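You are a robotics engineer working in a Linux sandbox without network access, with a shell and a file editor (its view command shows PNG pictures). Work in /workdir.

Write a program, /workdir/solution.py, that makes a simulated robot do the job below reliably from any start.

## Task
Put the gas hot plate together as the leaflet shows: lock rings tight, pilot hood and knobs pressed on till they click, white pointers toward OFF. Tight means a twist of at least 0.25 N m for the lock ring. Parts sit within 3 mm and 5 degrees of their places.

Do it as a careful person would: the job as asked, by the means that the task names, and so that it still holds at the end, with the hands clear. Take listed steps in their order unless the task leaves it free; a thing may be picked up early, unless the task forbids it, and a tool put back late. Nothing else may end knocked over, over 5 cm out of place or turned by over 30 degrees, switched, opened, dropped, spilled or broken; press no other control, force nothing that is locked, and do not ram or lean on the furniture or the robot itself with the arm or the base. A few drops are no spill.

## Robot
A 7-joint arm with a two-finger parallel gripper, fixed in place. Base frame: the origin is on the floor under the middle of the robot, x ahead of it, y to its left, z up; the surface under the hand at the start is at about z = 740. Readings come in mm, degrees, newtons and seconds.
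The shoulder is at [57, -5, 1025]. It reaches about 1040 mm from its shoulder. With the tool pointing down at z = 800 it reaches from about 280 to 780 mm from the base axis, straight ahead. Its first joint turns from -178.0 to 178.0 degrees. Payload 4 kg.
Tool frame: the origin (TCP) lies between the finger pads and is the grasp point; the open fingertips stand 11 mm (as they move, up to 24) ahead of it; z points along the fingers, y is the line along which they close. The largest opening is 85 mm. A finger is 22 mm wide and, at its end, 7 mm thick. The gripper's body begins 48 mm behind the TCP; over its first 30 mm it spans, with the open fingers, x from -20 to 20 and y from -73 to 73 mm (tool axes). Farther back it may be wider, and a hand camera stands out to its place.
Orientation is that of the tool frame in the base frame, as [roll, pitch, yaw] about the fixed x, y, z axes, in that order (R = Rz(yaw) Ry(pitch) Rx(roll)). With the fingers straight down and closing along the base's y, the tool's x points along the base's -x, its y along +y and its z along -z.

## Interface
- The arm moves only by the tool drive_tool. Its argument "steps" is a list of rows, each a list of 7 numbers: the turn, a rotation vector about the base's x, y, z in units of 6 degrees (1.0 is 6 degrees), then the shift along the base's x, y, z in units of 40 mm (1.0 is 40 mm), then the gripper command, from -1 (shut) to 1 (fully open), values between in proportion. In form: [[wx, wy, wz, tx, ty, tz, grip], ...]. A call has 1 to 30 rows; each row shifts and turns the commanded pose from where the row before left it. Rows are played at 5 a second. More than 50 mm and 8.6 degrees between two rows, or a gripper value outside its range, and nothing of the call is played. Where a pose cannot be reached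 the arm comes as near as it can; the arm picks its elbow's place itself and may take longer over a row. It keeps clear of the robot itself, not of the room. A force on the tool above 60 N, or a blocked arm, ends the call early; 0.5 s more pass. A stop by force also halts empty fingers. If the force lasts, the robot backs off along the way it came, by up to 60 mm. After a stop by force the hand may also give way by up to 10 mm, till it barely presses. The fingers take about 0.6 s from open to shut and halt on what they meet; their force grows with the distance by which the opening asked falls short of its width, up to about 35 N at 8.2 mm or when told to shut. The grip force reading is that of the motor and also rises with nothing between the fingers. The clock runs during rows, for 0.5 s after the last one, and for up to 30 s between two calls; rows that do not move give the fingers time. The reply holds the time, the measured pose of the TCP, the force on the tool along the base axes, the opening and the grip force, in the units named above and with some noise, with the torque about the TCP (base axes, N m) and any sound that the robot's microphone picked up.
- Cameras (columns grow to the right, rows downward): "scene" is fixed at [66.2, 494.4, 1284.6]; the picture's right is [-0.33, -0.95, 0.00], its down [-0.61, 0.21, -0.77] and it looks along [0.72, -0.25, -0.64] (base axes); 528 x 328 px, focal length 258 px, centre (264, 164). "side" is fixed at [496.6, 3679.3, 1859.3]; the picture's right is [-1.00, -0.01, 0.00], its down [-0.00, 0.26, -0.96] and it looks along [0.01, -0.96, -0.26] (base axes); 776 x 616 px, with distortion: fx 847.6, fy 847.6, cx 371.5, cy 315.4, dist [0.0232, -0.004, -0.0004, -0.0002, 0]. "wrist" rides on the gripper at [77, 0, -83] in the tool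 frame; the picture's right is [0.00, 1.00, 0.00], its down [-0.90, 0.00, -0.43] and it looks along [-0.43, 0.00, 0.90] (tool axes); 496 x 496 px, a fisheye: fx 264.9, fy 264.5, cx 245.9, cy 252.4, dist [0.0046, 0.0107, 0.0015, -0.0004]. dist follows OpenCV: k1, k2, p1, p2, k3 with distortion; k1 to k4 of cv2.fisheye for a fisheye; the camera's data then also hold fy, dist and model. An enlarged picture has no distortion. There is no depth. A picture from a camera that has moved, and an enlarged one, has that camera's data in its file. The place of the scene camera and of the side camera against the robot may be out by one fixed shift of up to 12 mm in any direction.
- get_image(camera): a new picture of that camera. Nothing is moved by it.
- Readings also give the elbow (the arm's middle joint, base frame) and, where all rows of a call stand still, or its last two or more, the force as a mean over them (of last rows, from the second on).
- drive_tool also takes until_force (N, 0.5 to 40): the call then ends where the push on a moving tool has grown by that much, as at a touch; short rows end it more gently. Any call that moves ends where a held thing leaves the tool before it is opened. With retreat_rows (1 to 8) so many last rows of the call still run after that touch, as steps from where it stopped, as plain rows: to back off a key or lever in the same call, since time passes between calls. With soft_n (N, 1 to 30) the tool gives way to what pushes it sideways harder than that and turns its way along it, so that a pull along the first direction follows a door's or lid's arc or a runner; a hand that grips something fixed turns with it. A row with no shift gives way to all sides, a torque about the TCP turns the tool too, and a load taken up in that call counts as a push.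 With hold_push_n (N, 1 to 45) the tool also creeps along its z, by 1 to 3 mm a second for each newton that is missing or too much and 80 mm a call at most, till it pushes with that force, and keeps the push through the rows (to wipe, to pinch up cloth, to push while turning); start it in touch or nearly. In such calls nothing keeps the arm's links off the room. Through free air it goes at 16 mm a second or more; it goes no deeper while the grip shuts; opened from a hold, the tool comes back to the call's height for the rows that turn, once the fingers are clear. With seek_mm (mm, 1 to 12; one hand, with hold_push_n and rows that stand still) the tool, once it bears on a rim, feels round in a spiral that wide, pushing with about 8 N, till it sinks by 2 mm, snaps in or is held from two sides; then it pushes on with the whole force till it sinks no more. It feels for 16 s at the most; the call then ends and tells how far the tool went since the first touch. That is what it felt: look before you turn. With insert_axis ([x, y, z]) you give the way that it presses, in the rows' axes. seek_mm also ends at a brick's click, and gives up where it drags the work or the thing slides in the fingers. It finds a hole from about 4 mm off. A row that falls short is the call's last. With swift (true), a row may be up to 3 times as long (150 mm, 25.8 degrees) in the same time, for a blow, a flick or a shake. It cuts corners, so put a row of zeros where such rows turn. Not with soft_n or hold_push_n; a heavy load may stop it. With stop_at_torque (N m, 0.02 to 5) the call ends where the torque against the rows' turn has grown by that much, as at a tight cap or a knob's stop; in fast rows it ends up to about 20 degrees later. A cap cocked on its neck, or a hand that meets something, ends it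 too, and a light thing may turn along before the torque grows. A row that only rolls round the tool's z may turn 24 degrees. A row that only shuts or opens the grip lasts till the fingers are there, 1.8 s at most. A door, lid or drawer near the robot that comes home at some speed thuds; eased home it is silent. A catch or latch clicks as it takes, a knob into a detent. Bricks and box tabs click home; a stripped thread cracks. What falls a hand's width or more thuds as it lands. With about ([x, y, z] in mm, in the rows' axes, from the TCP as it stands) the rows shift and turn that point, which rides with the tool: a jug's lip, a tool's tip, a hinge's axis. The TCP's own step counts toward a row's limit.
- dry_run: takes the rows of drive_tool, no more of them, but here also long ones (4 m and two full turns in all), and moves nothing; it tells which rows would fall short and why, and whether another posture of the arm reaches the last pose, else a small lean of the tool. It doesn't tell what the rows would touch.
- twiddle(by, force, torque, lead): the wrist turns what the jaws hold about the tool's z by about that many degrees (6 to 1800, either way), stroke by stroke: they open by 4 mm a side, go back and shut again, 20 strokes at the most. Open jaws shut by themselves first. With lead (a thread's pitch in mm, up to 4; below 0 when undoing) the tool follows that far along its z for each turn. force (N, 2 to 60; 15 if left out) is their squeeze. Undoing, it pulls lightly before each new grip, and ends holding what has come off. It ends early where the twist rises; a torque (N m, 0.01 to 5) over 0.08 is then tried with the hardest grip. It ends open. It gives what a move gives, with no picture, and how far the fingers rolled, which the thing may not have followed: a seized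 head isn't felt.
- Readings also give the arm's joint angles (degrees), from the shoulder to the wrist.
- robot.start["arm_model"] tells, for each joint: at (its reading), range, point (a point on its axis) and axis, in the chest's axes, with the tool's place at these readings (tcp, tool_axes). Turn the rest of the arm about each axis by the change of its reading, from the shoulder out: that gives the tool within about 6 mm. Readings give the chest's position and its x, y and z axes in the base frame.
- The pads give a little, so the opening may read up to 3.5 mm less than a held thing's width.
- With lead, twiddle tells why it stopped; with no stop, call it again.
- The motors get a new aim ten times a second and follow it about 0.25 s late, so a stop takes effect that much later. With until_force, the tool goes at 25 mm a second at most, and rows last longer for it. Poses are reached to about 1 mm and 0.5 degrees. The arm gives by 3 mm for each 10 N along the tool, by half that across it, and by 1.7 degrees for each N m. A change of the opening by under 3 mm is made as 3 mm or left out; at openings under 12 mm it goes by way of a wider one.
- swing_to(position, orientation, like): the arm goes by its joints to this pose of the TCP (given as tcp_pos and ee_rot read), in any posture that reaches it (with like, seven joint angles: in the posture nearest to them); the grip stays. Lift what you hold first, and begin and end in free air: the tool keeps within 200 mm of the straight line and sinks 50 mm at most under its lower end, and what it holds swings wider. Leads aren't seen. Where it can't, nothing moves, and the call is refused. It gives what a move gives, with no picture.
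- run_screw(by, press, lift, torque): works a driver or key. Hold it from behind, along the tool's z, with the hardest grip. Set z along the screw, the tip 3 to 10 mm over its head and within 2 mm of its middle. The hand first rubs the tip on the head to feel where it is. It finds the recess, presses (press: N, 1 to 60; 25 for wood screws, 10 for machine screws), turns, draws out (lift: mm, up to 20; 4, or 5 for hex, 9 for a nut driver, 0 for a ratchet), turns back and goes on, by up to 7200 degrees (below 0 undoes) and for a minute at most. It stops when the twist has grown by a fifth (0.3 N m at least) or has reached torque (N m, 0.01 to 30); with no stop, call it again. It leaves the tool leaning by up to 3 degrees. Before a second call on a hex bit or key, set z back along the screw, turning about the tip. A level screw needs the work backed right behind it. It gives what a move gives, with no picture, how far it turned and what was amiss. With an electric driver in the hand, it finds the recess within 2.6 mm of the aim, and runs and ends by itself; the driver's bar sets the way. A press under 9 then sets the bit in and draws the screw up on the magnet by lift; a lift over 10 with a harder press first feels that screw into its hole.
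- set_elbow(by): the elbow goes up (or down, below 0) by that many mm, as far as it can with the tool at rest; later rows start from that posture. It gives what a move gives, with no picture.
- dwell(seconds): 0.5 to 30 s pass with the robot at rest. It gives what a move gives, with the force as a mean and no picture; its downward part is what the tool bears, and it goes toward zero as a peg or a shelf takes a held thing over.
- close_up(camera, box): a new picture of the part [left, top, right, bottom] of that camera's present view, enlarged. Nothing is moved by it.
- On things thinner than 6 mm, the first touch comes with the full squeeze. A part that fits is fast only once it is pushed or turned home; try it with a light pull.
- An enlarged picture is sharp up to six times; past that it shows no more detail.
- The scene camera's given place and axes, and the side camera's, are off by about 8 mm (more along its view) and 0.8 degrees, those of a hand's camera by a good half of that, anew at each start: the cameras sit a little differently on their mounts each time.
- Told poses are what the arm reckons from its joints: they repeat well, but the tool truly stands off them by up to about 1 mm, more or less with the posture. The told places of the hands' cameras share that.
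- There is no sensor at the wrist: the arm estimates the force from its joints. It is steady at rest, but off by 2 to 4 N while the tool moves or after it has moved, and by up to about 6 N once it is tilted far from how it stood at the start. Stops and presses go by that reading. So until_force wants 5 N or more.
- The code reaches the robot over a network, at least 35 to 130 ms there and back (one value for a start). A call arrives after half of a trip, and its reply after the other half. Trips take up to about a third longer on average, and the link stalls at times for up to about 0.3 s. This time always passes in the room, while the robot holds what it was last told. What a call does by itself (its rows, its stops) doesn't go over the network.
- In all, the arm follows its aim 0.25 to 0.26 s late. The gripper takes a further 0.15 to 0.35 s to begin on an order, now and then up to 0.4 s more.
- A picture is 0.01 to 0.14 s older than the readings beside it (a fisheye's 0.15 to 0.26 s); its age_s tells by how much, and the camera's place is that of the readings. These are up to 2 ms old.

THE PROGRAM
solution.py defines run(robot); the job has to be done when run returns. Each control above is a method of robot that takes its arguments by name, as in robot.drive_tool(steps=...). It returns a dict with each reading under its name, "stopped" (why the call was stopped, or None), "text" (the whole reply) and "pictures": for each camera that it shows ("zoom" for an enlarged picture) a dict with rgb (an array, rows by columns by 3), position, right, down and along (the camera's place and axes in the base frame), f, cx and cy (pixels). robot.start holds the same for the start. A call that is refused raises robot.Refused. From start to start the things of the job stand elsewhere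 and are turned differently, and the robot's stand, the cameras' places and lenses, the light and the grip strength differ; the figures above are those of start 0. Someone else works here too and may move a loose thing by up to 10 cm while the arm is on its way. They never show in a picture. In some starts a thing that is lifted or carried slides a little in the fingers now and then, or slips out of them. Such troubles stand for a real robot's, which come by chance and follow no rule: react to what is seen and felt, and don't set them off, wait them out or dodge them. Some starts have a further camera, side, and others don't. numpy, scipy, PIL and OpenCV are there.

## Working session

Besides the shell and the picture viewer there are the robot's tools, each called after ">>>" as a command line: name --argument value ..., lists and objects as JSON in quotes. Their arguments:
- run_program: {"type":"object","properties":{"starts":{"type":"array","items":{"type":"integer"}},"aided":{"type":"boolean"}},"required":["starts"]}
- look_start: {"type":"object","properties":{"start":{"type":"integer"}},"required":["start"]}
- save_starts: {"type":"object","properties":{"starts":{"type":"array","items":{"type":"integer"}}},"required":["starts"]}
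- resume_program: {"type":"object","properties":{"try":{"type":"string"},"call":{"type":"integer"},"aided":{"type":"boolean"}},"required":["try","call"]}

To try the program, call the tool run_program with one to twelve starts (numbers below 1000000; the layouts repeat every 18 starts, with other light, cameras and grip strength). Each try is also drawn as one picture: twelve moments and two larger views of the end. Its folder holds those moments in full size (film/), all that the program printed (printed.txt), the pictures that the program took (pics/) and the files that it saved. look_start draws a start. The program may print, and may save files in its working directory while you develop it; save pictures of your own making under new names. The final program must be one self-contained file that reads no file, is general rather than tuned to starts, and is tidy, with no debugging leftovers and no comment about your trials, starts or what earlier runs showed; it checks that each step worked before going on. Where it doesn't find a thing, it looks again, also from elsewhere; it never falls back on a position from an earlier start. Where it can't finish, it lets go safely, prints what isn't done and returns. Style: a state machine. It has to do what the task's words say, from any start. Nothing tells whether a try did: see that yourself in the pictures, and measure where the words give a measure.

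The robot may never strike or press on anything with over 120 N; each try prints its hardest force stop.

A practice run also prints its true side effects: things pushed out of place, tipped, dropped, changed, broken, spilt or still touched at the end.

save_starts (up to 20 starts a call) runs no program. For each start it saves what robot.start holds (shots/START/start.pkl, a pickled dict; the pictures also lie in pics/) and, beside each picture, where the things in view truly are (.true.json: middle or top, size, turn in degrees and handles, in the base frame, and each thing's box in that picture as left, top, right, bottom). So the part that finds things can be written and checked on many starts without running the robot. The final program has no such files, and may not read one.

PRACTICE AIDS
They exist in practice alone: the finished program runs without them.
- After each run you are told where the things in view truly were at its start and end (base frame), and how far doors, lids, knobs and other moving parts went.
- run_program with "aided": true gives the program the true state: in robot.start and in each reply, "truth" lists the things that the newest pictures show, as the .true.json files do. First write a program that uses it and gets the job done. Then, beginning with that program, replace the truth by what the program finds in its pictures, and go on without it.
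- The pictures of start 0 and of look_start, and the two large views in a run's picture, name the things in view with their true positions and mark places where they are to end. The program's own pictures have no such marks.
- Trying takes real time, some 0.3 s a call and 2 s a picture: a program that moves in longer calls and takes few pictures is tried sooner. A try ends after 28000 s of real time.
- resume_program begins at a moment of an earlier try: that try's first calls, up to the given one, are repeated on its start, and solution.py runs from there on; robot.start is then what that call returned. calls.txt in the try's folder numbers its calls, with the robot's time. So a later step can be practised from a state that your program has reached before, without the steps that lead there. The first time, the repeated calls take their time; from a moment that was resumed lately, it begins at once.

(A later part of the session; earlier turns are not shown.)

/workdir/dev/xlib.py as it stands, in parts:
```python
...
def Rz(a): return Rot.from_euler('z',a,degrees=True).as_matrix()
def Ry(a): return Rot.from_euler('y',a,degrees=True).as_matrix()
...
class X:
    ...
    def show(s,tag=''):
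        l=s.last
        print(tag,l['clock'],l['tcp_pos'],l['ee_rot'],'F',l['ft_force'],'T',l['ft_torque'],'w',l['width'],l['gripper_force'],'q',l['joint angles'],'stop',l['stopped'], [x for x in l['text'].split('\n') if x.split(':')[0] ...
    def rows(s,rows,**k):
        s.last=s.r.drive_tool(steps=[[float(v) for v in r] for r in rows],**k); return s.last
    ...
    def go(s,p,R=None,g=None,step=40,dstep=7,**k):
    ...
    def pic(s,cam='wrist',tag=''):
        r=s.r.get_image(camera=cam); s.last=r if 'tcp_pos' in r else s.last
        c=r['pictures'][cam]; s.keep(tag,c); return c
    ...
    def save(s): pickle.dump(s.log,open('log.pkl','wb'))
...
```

View /tmp/s1.png

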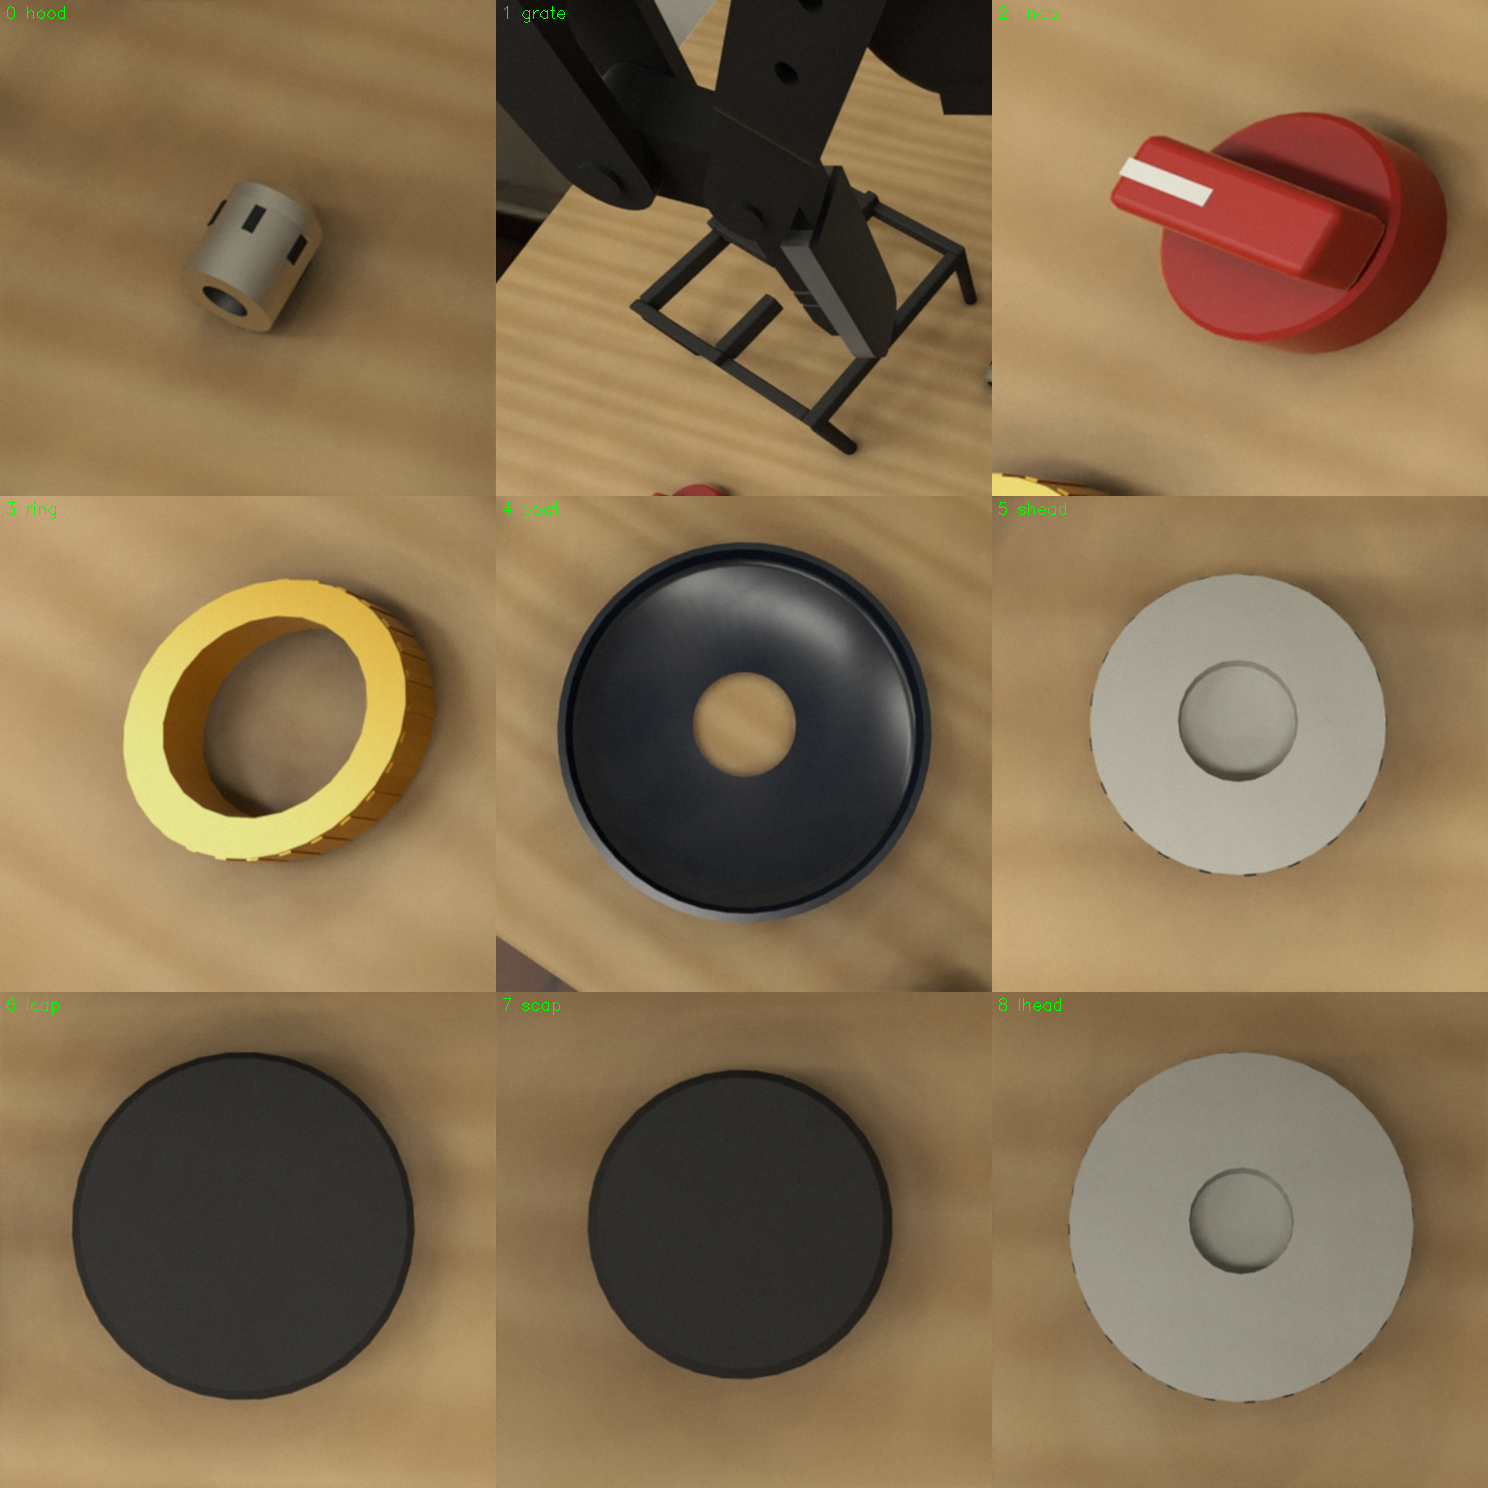

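View /tmp/s.png

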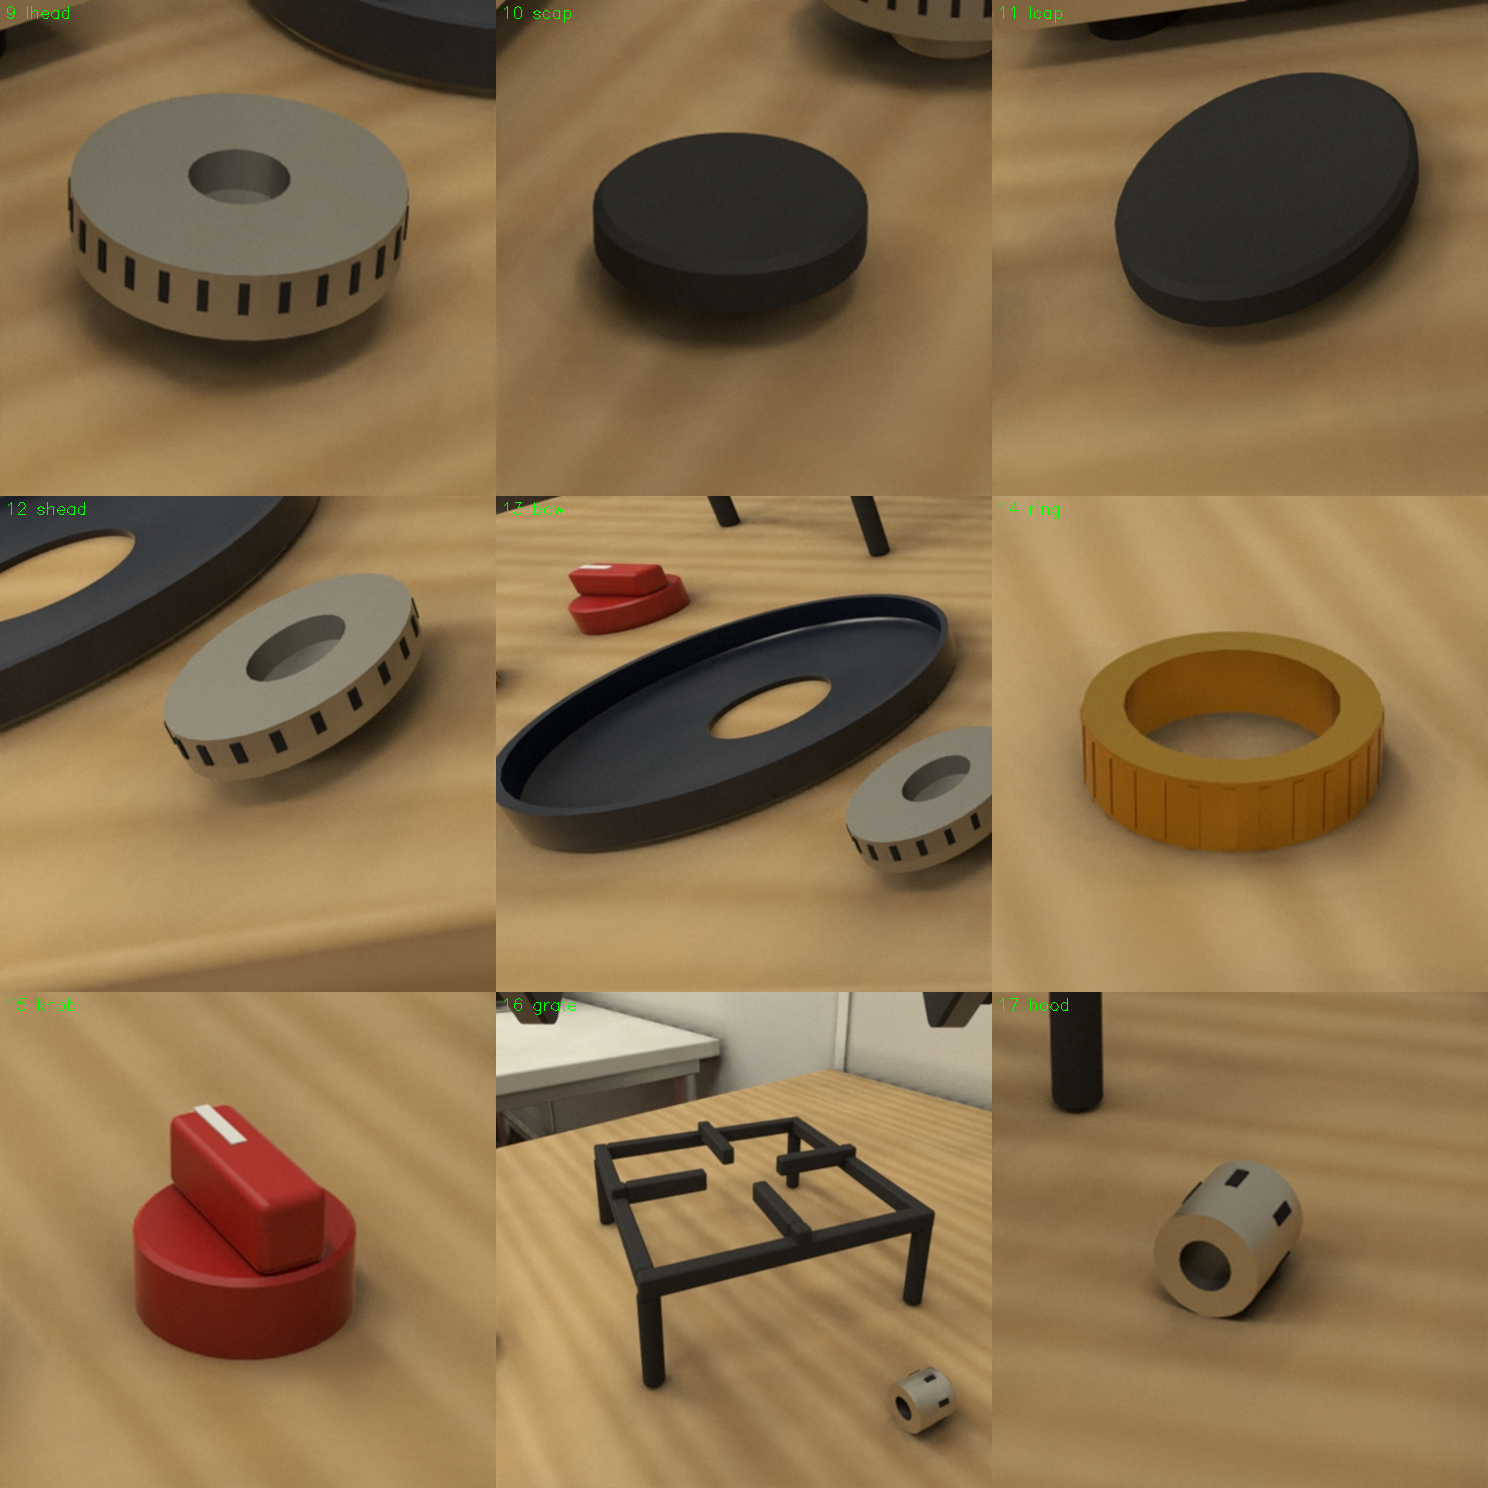

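```bash
cd /workdir/dev; cat >> xlib.py <<'EOF'
class Kin:
    def __init__(s,start):
        m=start['arm_model']; s.at=np.array(m['at']); s.rng=np.array(m['range']); C=np.array(start['chest axes']).T; c=np.array(start['chest position'])
        s.pt=np.array(m['point'])@C.T+c; ax=np.array(m['axis'])@C.T; s.ax=ax/np.linalg.norm(ax,axis=1)[:,None]
        s.tcp=C@m['tcp']+c; s.R0=C@np.array(m['tool_axes']).T
    def fk(s,q):
        R=np.eye(3);t=np.zeros(3);P=[];A=[]
        for i in range(7):
            P.append(R@s.pt[i]+t);A.append(R@s.ax[i])
            Ri=cv2.Rodrigues(s.ax[i]*np.radians(q[i]-s.at[i]))[0]
            t=t+R@(s.pt[i]-Ri@s.pt[i]); R=R@Ri
        return R@s.tcp+t,R@s.R0,np.array(P),np.array(A)
    def ik(s,p,R):
        W=np.array(p)-309.5*R[:,2]; az=np.degrees(np.arctan2(W[1],W[0]-60))
        psi=(np.degrees(np.arctan2(R[1,1],R[0,1]))-90-az+180)%360-180
        q=np.array([az,40,0,70,0,60,0.]); 
        for it in range(60):
            pp,RR,P,A=s.fk(q)
            if it==0:
                x=RR.T@R[:,0]; q[6]=-np.degrees(np.arctan2(x[1],x[0])); continue
            e=np.r_[(p-pp)/300,cv2.Rodrigues(R@RR.T)[0].ravel()]
            J=np.vstack([np.cross(A,pp-P).T/300,A.T]); J[:,2]*=.05
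            dq=J.T@np.linalg.solve(J@J.T+1e-4*np.eye(6),e); dq[2]*=.05
            q+=np.degrees(dq*min(1,.4/max(1e-9,abs(dq).max()))); q[3]=max(q[3],3); q[6]=(q[6]+180)%360-180
            if abs(e).max()<1e-4: break
        return q,abs(e).max()
def cam_out(az,psi=0,lean=0): return Rz(az)@Ry(-lean)@Rz(psi)@np.diag([1.,-1,-1])
def swing(x,K,p,R):
    q,e=K.ik(np.array(p,float),R)
    x.last=x.r.swing_to(position=[float(v) for v in p],orientation=[float(v) for v in Rot.from_matrix(R).as_euler('xyz',degrees=True)],like=[float(v) for v in q]); return q,e
def truth(r,name): return [t for t in r['truth'] if t['name']==name]
EOF
cat > e3.py <<'EOF'
def run(robot):
    x=X(robot); K=Kin(robot.start)
    t=truth(robot.start,'gas hot plate')[0]; c=np.array(t['centre']); az=np.degrees(np.arctan2(c[1],c[0]-60)); c[2]=808
    t0=time.time()
    print(swing(x,K,c+Rz(az)@[-120,0,220],cam_out(az))); x.show('swing'); print(time.time()-t0)
    x.pic(tag='a')
    for psi,lean,d in ((0,0,150),(0,0,80),(0,25,120),(0,-15,140),(60,0,130),(90,0,90),(130,0,130),(150,15,110),(80,20,130),(0,10,200),(-60,0,130),(-90,0,90),(-130,0,130),(-150,15,110),(-80,20,130)):
        R=cam_out(az,psi,lean); al=R@np.array([-.43,0,.9]); cam=c-al*(d+95); p=cam-R@np.array([77,0,-83.])
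        r=np.hypot(*(p-309.5*R[:,2]-[60,0,0])[:2]); h=(p-309.5*R[:,2])[2]-1025; ex=r-np.sqrt(715**2-h*h)
        if ex>0: p=p-Rz(az)@[ex,0,0]
        x.go(p,R); x.rows([[0]*6+[1]]); x.show(f'{psi} {lean}'); print('    ',K.ik(p,R), x.p-p, K.fk(x.last['joint angles'])[0]-x.p)
        x.pic(tag=f'{psi} {lean} {d}')
    print(truth(x.last,'leaflet'), time.time()-t0)
    x.save()
EOF
cat xlib.py e3.py > ../solution.py
```

```text
(no output)
```

>>> run_program --starts '[0,1,4,10]' --aided true

```text
start 0: the program ran to its end; ended at 53 s after 47 calls; force stops 0; side effects: none; picture: runs/005_start0/film.png
truly, at the start (base frame, mm): gas hot plate middle [691.0, 48.0, 786.0], turned -86.0 degrees; drip bowl middle [535.0, 330.0, 748.0], turned -87.0 degrees; large burner head middle [498.0, -112.0, 752.0], turned -151.0 degrees; large burner cap middle [502.0, 143.0, 747.0], turned -104.0 degrees; pan grate middle [757.0, 435.0, 771.0], turned -18.0 degrees; drip bowl middle [565.0, -241.0, 748.0], turned -174.0 degrees; small burner head middle [480.0, 223.0, 752.0], turned -89.0 degrees; small burner cap middle [508.0, -10.0, 747.0], turned -126.0 degrees; pan grate middle [733.0, -246.0, 771.0], turned -89.0 degrees; lock ring middle [536.0, 476.0, 746.0], turned 120.0 degrees; gas knob middle [605.0, 462.0, 753.0], turned -2.0 degrees; lock ring middle [515.0, -486.0, 746.0], turned -108.0 degrees; gas knob middle [781.0, -392.0, 753.0], turned 37.0 degrees; pilot hood middle [745.0, 307.0, 749.0], turned 167.0 degrees
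truly, at the end (base frame, mm): gas hot plate middle [691.0, 48.0, 786.0], turned -86.0 degrees; drip bowl middle [535.0, 330.0, 748.0], turned -87.0 degrees; large burner head middle [498.0, -112.0, 752.0], turned -151.0 degrees; large burner cap middle [502.0, 143.0, 747.0], turned -104.0 degrees; pan grate middle [757.0, 435.0, 771.0], turned -18.0 degrees; drip bowl middle [565.0, -241.0, 748.0], turned -174.0 degrees; small burner head middle [480.0, 223.0, 752.0], turned -89.0 degrees; small burner cap middle [508.0, -10.0, 747.0], turned -126.0 degrees; pan grate middle [733.0, -246.0, 771.0], turned -89.0 degrees; lock ring middle [536.0, 476.0, 746.0], turned 120.0 degrees; gas knob middle [605.0, 462.0, 753.0], turned -2.0 degrees; lock ring middle [515.0, -486.0, 746.0], turned -108.0 degrees; gas knob middle [781.0, -392.0, 753.0], turned 37.0 degrees; pilot hood middle [745.0, 307.0, 749.0], turned 167.0 degrees; leaflet middle [968.0, 65.0, 873.0], turned -84.0 degrees
1 q [7.2, 42.3, 6.8, 54.2, -4.9, 73.8, 2.8] stop None ['mean force: [-0.62, 0.08, 1.81]', "joints allow a turn about the tool's z of: [200.0, -190.0]"]
     (array([ 4.23, 42.45,  0.  , 53.76, -0.03, 73.8 ,  0.14]), np.float64(3.9168956656491597e-07)) [-0.45  0.48 -0.38] [-0.34 -0.84 -0.3 ]
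-60 0 41.3 [702.3, 31.6, 927.4] [179.8, -0.2, -55.7] F [0.0, 0.7, 2.5] T [-0.15, 0.01, 0.22] w 85.3 0.0 q [9.8, 52.6, 19.9, 46.8, -15.6, 82.7, -51.1] stop None ['mean force: [0.0, 0.66, 2.53]', "joints allow a turn about the tool's z of: [130.0, -250.0]"]
     (array([  2.71,  52.1 ,   0.  ,  46.36,  -0.  ,  81.55, -58.35]), np.float64(1.8981081355680847e-06)) [ 0.16 -0.09 -0.1 ] [-0.24 -0.37 -0.49]
-90 0 44.0 [690.8, 45.6, 891.9] [-179.7, -0.2, -85.6] F [0.2, -1.2, 0.9] T [0.3, 0.07, 0.12] w 85.3 0.1 q [14.3, 52.4, 25.4, 55.3, -20.4, 75.8, -78.7] stop None ['mean force: [0.21, -1.21, 0.93]', "joints allow a turn about the tool's z of: [110.0, -280.0]"]
     (array([  4.  ,  51.68,   0.  ,  53.94,  -0.  ,  74.39, -89.64]), np.float64(2.961879185174136e-07)) [-0.39  0.14  0.4 ] [-0.32 -0.26 -0.02]
-130 0 46.8 [680.1, 31.9, 927.0] [179.8, 0.4, -125.6] F [-0.7, -0.3, 0.5] T [0.1, -0.11, 0.05] w 85.3 0.0 q [16.2, 50.3, 33.7, 55.4, -26.1, 80.5, -114.1] stop None ['mean force: [-0.75, -0.34, 0.5]', "joints allow a turn about the tool's z of: [70.0, -320.0]"]
     (array([   2.83,   48.17,    0.  ,   54.39,   -0.  ,   77.45, -128.47]), np.float64(1.288935701874531e-07)) [ 0.61 -0.05 -0.5 ] [ 0.27  0.02 -0.  ]
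-150 15 49.3 [655.7, 40.2, 903.0] [-172.3, 12.8, -144.9] F [-0.5, -1.1, 0.8] T [0.21, 0.15, 0.0] w 85.3 0.1 q [26.4, 40.0, 38.8, 86.0, -33.8, 49.9, -123.9] stop None ['mean force: [-0.39, -1.19, 0.82]', "joints allow a turn about the tool's z of: [70.0, -360.0]"]
     (array([   3.58,   36.1 ,   -0.  ,   84.96,   -0.29,   43.95, -149.04]), np.float64(5.690496512518924e-08)) [-0.23  0.46 -0.54] [-0.43 -0.03 -0.54]
-80 20 53.1 [655.1, 25.7, 922.0] [-160.2, -3.2, -76.2] F [-1.4, -2.6, 0.1] T [0.33, -0.19, 0.32] w 85.3 0.1 q [14.7, 32.8, 20.1, 90.7, -20.0, 39.5, -61.7] stop None ['mean force: [-1.44, -2.6, 0.05]', "joints allow a turn about the tool's z of: [140.0, -300.0]"]
     (array([  1.91,  32.22,  -0.01,  90.18,  -1.36,  37.64, -76.62]), np.float64(2.0943822278240988e-07)) [ 0.16 -0.05  0.53] [-0.1   0.53  0.14]
[{'name': 'leaflet', 'centre': [968.0, 65.0, 873.0], 'size': [420.0, 193.0, 265.0], 'yaw': -84.0, 'tilt': 0, 'foot_top_z': [740.0, 1005.0]}] 43.21127700805664

start 1: the program ran to its end; ended at 49 s after 47 calls; force stops 0; side effects: none; picture: runs/005_start1/film.png
truly, at the start (base frame, mm): gas hot plate middle [602.0, -4.0, 786.0], turned -90.0 degrees; drip bowl middle [398.0, 301.0, 748.0], turned 89.0 degrees; large burner head middle [420.0, -179.0, 752.0], turned -96.0 degrees; large burner cap middle [519.0, 258.0, 747.0], turned -52.0 degrees; pan grate middle [673.0, 320.0, 771.0], turned 23.0 degrees; drip bowl middle [481.0, -289.0, 748.0], turned -91.0 degrees; small burner head middle [429.0, 417.0, 752.0], turned 1.0 degrees; small burner cap middle [419.0, -8.0, 747.0], turned -147.0 degrees; pan grate middle [677.0, -329.0, 771.0], turned -165.0 degrees; lock ring middle [475.0, 488.0, 746.0], turned 114.0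 degrees; gas knob middle [573.0, 472.0, 753.0], turned -64.0 degrees; lock ring middle [430.0, -440.0, 746.0], turned -44.0 degrees; gas knob middle [624.0, -491.0, 753.0], turned -151.0 degrees; pilot hood middle [400.0, -71.0, 749.0], turned 96.0 degrees
truly, at the end (base frame, mm): gas hot plate middle [602.0, -4.0, 786.0], turned -90.0 degrees; drip bowl middle [398.0, 301.0, 748.0], turned 89.0 degrees; large burner head middle [420.0, -179.0, 752.0], turned -96.0 degrees; large burner cap middle [519.0, 258.0, 747.0], turned -52.0 degrees; pan grate middle [673.0, 320.0, 771.0], turned 23.0 degrees; drip bowl middle [481.0, -289.0, 748.0], turned -91.0 degrees; small burner head middle [429.0, 417.0, 752.0], turned 1.0 degrees; small burner cap middle [419.0, -8.0, 747.0], turned -147.0 degrees; pan grate middle [677.0, -329.0, 771.0], turned -165.0 degrees; lock ring middle [475.0, 488.0, 746.0], turned 114.0 degrees; gas knob middle [573.0, 472.0, 753.0], turned -64.0 degrees; lock ring middle [430.0, -440.0, 746.0], turned -44.0 degrees; gas knob middle [624.0, -491.0, 753.0], turned -151.0 degrees; pilot hood middle [400.0, -71.0, 749.0], turned 96.0 degrees; leaflet middle [906.0, -40.0, 873.0], turned -89.0 degrees
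 2.6, 77.9, -1.8, 63.0, 1.4] stop None ['mean force: [0.77, -0.72, -1.49]', "joints allow a turn about the tool's z of: [210.0, -210.0]"]
     (array([-0.57, 29.15, -0.  , 77.7 , -0.03, 63.14,  0.16]), np.float64(9.45696835212099e-08)) [ 0.3   0.03 -0.48] [-0.28 -0.01 -0.25]
-60 0 37.9 [611.6, -20.9, 927.0] [180.0, 0.3, -60.3] F [0.7, -0.6, -0.6] T [0.12, 0.12, -0.05] w 85.3 0.1 q [6.5, 38.7, 16.5, 74.1, -11.3, 68.9, -49.7] stop None ['mean force: [0.78, -0.67, -0.47]', "joints allow a turn about the tool's z of: [150.0, -270.0]"]
     (array([ -2.33,  38.32,  -0.  ,  73.71,  -0.  ,  67.96, -58.08]), np.float64(6.36235488506524e-05)) [-0.15  0.28 -0.5 ] [-0.23 -0.11  0.4 ]
-90 0 40.5 [602.3, -6.3, 891.8] [-179.8, 0.0, -90.6] F [0.0, -0.2, -0.1] T [0.09, -0.05, 0.13] w 85.3 0.0 q [12.6, 40.2, 23.6, 80.1, -16.8, 63.0, -76.9] stop None ['mean force: [0.14, -0.2, -0.09]', "joints allow a turn about the tool's z of: [120.0, -300.0]"]
     (array([ -0.83,  39.19,  -0.  ,  79.29,  -0.  ,  61.51, -89.58]), np.float64(4.3144864700176793e-08)) [0.32 0.25 0.3 ] [-0.12  0.2  -0.28]
-130 0 43.0 [589.3, -19.1, 927.7] [-180.0, -0.1, -130.2] F [1.0, -0.9, -1.2] T [0.2, 0.21, -0.06] w 85.3 0.0 q [17.4, 38.1, 34.6, 80.0, -22.0, 68.7, -110.8] stop None ['mean force: [1.04, -0.74, -1.46]', "joints allow a turn about the tool's z of: [90.0, -340.0]"]
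     (array([  -2.21,   35.41,   -0.  ,   79.16,   -0.  ,   65.42, -128.21]), np.float64(4.665065059157314e-05)) [ 0.11 -0.06  0.2 ] [-0.03 -0.5  -0.01]
-150 15 45.2 [566.2, -9.7, 903.7] [-172.8, 12.9, -149.7] F [0.6, -0.4, -0.5] T [0.12, 0.08, -0.03] w 85.3 0.2 q [24.7, 29.2, 37.9, 104.4, -30.7, 40.6, -121.7] stop None ['mean force: [0.8, -0.66, -0.55]', "joints allow a turn about the tool's z of: [80.0, -360.0]"]
     (array([  -1.36,   25.99,   -0.  ,  103.64,   -0.42,   35.36, -148.75]), np.float64(1.4586325069861536e-05)) [-0.16 -0.39  0.16] [-0.01 -0.26 -0.15]
-80 20 48.8 [564.2, -22.3, 921.1] [-159.8, -3.6, -81.0] F [-0.8, -0.3, -0.3] T [0.12, -0.09, -0.07] w 85.3 0.0 q [10.8, 22.3, 18.7, 109.0, -17.2, 30.3, -61.7] stop None ['mean force: [-0.49, -0.3, -0.37]', "joints allow a turn about the tool's z of: [160.0, -310.0]"]
     (array([ -3.42,  22.13,  -0.01, 107.92,  -2.03,  29.99, -75.43]), np.float64(4.0254742895816286e-05)) [-0.01  0.87 -0.37] [-0.05  0.07 -0.03]
[{'name': 'leaflet', 'centre': [906.0, -40.0, 873.0], 'size': [420.0, 193.0, 265.0], 'yaw': -89.0, 'tilt': 0, 'foot_top_z': [740.0, 1005.0]}] 40.67716073989868

start 4: the program ran to its end; ended at 50 s after 47 calls; force stops 0; side effects: none; picture: runs/005_start4/film.png
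truly, at the start (base frame, mm): gas hot plate middle [741.0, -15.0, 786.0], turned 86.0 degrees; drip bowl middle [519.0, 281.0, 748.0], turned -85.0 degrees; large burner head middle [538.0, -116.0, 752.0], turned -64.0 degrees; large burner cap middle [497.0, 91.0, 747.0], turned -8.0 degrees; pan grate middle [766.0, 365.0, 771.0], turned -53.0 degrees; drip bowl middle [541.0, -286.0, 748.0], turned -89.0 degrees; small burner head middle [482.0, 163.0, 752.0], turned -83.0 degrees; small burner cap middle [514.0, -30.0, 747.0], turned -22.0 degrees; pan grate middle [755.0, -394.0, 771.0], turned 56.0 degrees; lock ring middle [614.0, 399.0, 746.0], turned -162.0 degrees; gas knob middle [495.0, 433.0, 753.0], turned 87.0 degrees; lock ring middle [546.0, -483.0, 746.0], turned 19.0 degrees; gas knob middle [536.0, -411.0, 753.0], turned 166.0 degrees; pilot hood middle [474.0, -193.0, 749.0], turned 52.0 degrees
truly, at the end (base frame, mm): gas hot plate middle [741.0, -15.0, 786.0], turned 86.0 degrees; drip bowl middle [519.0, 281.0, 748.0], turned -85.0 degrees; large burner head middle [538.0, -116.0, 752.0], turned -64.0 degrees; large burner cap middle [497.0, 91.0, 747.0], turned -8.0 degrees; pan grate middle [766.0, 365.0, 771.0], turned -53.0 degrees; drip bowl middle [541.0, -286.0, 748.0], turned -89.0 degrees; small burner head middle [482.0, 163.0, 752.0], turned -83.0 degrees; small burner cap middle [514.0, -30.0, 747.0], turned -22.0 degrees; pan grate middle [755.0, -394.0, 771.0], turned 56.0 degrees; lock ring middle [614.0, 399.0, 746.0], turned -162.0 degrees; gas knob middle [495.0, 433.0, 753.0], turned 87.0 degrees; lock ring middle [546.0, -483.0, 746.0], turned 19.0 degrees; gas knob middle [536.0, -411.0, 753.0], turned 166.0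 degrees; pilot hood middle [474.0, -193.0, 749.0], turned 52.0 degrees; leaflet middle [1009.0, 30.0, 873.0], turned -89.0 degrees
 51.8, 12.1, 35.6, -10.5, 83.4, 4.0] stop None ['mean force: [0.65, 0.48, -0.7]', "joints allow a turn about the tool's z of: [190.0, -180.0]"]
     (array([-1.37, 51.88,  0.  , 35.13, -0.01, 82.99,  0.13]), np.float64(2.921615153657816e-07)) [-0.4   0.58 -0.68] [-0.53 -0.54 -0.04]
-60 0 38.6 [742.5, -32.6, 926.9] [179.7, 0.1, -61.1] F [1.1, 0.2, -0.1] T [0.03, 0.07, -0.07] w 85.1 0.0 q [1.3, 61.8, 20.1, 26.4, -17.5, 93.4, -53.6] stop None ['mean force: [1.07, 0.11, -0.14]', "joints allow a turn about the tool's z of: [120.0, -240.0]"]
     (array([ -2.8 ,  61.23,   0.  ,  27.04,   0.01,  91.72, -58.44]), np.float64(9.086566406798131e-06)) [ 0.41 -0.47 -0.6 ] [-0.05 -0.07  1.01]
-90 0 41.1 [740.8, -17.3, 891.7] [-179.8, 0.1, -91.3] F [0.1, -0.2, -0.5] T [0.13, -0.17, 0.07] w 85.1 0.0 q [4.7, 61.2, 23.8, 35.2, -20.8, 85.9, -82.5] stop None ['mean force: [0.18, -0.15, -0.54]', "joints allow a turn about the tool's z of: [100.0, -270.0]"]
     (array([ -1.58,  61.07,   0.  ,  33.97,   0.01,  84.96, -89.66]), np.float64(5.215138821768051e-07)) [-0.14  0.25  0.2 ] [-0.15  0.17  0.51]
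-130 0 43.8 [728.3, -29.9, 927.9] [-180.0, 0.0, -131.3] F [-0.7, 1.0, -1.8] T [-0.13, -0.25, -0.06] w 85.1 0.1 q [5.3, 58.4, 29.8, 35.8, -25.0, 89.6, -119.7] stop None ['mean force: [-0.71, 0.95, -1.87]', "joints allow a turn about the tool's z of: [60.0, -310.0]"]
     (array([  -2.67,   57.49,    0.  ,   35.1 ,    0.01,   87.41, -128.57]), np.float64(3.081289984644779e-07)) [ 0.33 -0.05  0.4 ] [-0.49 -0.36  0.41]
-150 15 46.1 [705.0, -19.6, 902.9] [-172.3, 12.7, -150.2] F [2.1, 0.3, 0.1] T [-0.05, 0.22, 0.03] w 85.1 0.0 q [16.4, 45.1, 35.3, 74.2, -31.8, 54.8, -128.0] stop None ['mean force: [2.08, 0.16, 0.19]', "joints allow a turn about the tool's z of: [60.0, -360.0]"]
     (array([  -1.97,   42.05,   -0.  ,   73.38,   -0.24,   49.57, -149.14]), np.float64(1.4718697345491212e-05)) [-0.29  0.19 -0.64] [-0.48  0.87  0.13]
-80 20 49.6 [702.6, -33.5, 922.9] [-160.4, -3.3, -82.0] F [0.0, 1.0, 0.1] T [-0.04, -0.1, -0.12] w 85.1 0.1 q [6.8, 38.4, 18.0, 79.6, -17.9, 44.6, -65.2] stop None ['mean force: [-0.03, 1.07, 0.16]', "joints allow a turn about the tool's z of: [130.0, -290.0]"]
     (array([ -3.47,  37.99,  -0.  ,  79.34,  -1.11,  42.69, -77.09]), np.float64(9.056917423739226e-05)) [-0.33  0.12  1.43] [-0.13 -0.49  0.08]
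[{'name': 'leaflet', 'centre': [1009.0, 30.0, 873.0], 'size': [420.0, 193.0, 265.0], 'yaw': -89.0, 'tilt': 0, 'foot_top_z': [740.0, 1005.0]}] 42.62678647041321

start 10: the program ran to its end; ended at 47 s after 47 calls; force stops 0; side effects: none; picture: runs/005_start10/film.png
truly, at the start (base frame, mm): gas hot plate middle [488.0, -438.0, 786.0], turned -140.0 degrees; drip bowl middle [607.0, -80.0, 748.0], turned -139.0 degrees; large burner head middle [235.0, -411.0, 752.0], turned -135.0 degrees; large burner cap middle [407.0, -238.0, 747.0], turned -145.0 degrees; pan grate middle [730.0, -240.0, 771.0], turned 20.0 degrees; drip bowl middle [201.0, -556.0, 748.0], turned -112.0 degrees; small burner head middle [502.0, -168.0, 752.0], turned -119.0 degrees; small burner cap middle [288.0, -357.0, 747.0], turned 15.0 degrees; pan grate middle [295.0, -716.0, 771.0], turned -40.0 degrees; lock ring middle [915.0, -176.0, 746.0], turned 58.0 degrees; gas knob middle [731.0, -8.0, 753.0], turned -150.0 degrees; lock ring middle [17.0, -690.0, 746.0], turned -94.0 degrees; gas knob middle [117.0, -720.0, 753.0], turned -61.0 degrees; pilot hood middle [332.0, -291.0, 749.0], turned -13.0 degrees
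truly, at the end (base frame, mm): gas hot plate middle [488.0, -438.0, 786.0], turned -140.0 degrees; drip bowl middle [607.0, -80.0, 748.0], turned -139.0 degrees; large burner head middle [235.0, -411.0, 752.0], turned -135.0 degrees; large burner cap middle [407.0, -238.0, 747.0], turned -145.0 degrees; pan grate middle [730.0, -240.0, 771.0], turned 20.0 degrees; drip bowl middle [201.0, -556.0, 748.0], turned -112.0 degrees; small burner head middle [502.0, -168.0, 752.0], turned -119.0 degrees; small burner cap middle [288.0, -357.0, 747.0], turned 15.0 degrees; pan grate middle [295.0, -716.0, 771.0], turned -40.0 degrees; lock ring middle [915.0, -176.0, 746.0], turned 58.0 degrees; gas knob middle [731.0, -8.0, 753.0], turned -150.0 degrees; lock ring middle [17.0, -690.0, 746.0], turned -94.0 degrees; gas knob middle [117.0, -720.0, 753.0], turned -61.0 degrees; pilot hood middle [332.0, -291.0, 749.0], turned -13.0 degrees; leaflet middle [757.0, -548.0, 873.0], turned -140.0 degrees
2, 60.2, -6.3, 71.1, 3.8] stop None ['mean force: [-0.4, 1.49, 1.02]', "joints allow a turn about the tool's z of: [200.0, -190.0]"]
     (array([-45.81,  39.16,   0.  ,  60.  ,  -0.03,  70.83,   0.13]), np.float64(5.640977690291038e-08)) [ 0.24  0.05 -0.08] [-0.01  0.11  0.49]
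-60 0 35.6 [482.3, -456.7, 928.1] [-180.0, -0.3, -105.8] F [0.6, 1.2, 1.5] T [-0.28, -0.02, -0.03] w 85.3 0.0 q [-38.3, 48.9, 21.9, 54.8, -16.4, 78.8, -49.4] stop None ['mean force: [0.58, 1.2, 1.55]', "joints allow a turn about the tool's z of: [140.0, -250.0]"]
     (array([-47.37,  48.52,   0.  ,  53.73,  -0.  ,  77.75, -58.31]), np.float64(1.2338578244452948e-07)) [-0.37  0.32  0.6 ] [-0.59  0.44 -0.14]
-90 0 38.4 [486.2, -439.9, 892.1] [-179.8, 0.2, -135.6] F [0.9, 1.3, 1.0] T [-0.24, -0.06, -0.02] w 85.3 0.1 q [-33.8, 49.8, 27.8, 61.6, -22.1, 73.1, -76.4] stop None ['mean force: [0.79, 1.27, 1.01]', "joints allow a turn about the tool's z of: [110.0, -290.0]"]
     (array([-46.03,  48.51,   0.  ,  60.56,  -0.  ,  70.93, -89.65]), np.float64(4.933970773284576e-05)) [ 0.02 -0.12  0.6 ] [0.28 0.03 0.04]
-130 0 41.1 [468.4, -438.8, 927.5] [179.9, 0.0, -175.7] F [-0.8, 1.0, 1.3] T [-0.31, -0.27, -0.1] w 85.3 0.1 q [-30.6, 47.9, 37.4, 61.9, -27.4, 78.3, -111.9] stop None ['mean force: [-0.78, 1.09, 1.38]', "joints allow a turn about the tool's z of: [70.0, -320.0]"]
     (array([ -47.24,   44.96,    0.  ,   60.85,   -0.  ,   74.18, -128.44]), np.float64(3.704527480673884e-05)) [0.09 0.69 0.  ] [0.05 0.28 0.07]
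-150 15 43.4 [458.8, -417.1, 903.1] [-172.5, 13.0, 165.1] F [-0.3, 1.2, 0.8] T [-0.29, -0.27, 0.16] w 85.3 0.0 q [-21.6, 38.1, 41.1, 90.6, -35.8, 48.4, -121.1] stop None ['mean force: [-0.41, 1.17, 0.87]', "joints allow a turn about the tool's z of: [70.0, -360.0]"]
     (array([ -46.46,   33.74,   -0.  ,   89.5 ,   -0.31,   41.76, -149.02]), np.float64(1.1494431494914656e-07)) [-0.33 -0.66 -0.44] [0.38 0.58 0.06]
-80 20 47.0 [447.9, -424.4, 921.7] [-160.3, -3.5, -126.3] F [-0.9, 2.3, -0.5] T [-0.48, -0.27, 0.21] w 85.3 0.0 q [-33.5, 30.6, 22.0, 95.1, -21.1, 37.7, -60.2] stop None ['mean force: [-0.89, 2.15, -0.54]', "joints allow a turn about the tool's z of: [150.0, -300.0]"]
     (array([-48.21,  29.89,  -0.01,  94.47,  -1.48,  35.66, -76.42]), np.float64(1.6796292925391754e-07)) [0.12 0.27 0.23] [0.35 0.54 0.3 ]
[{'name': 'leaflet', 'centre': [757.0, -548.0, 873.0], 'size': [420.0, 193.0, 265.0], 'yaw': -140.0, 'tilt': 0, 'foot_top_z': [740.0, 1005.0]}] 41.809332847595215
```

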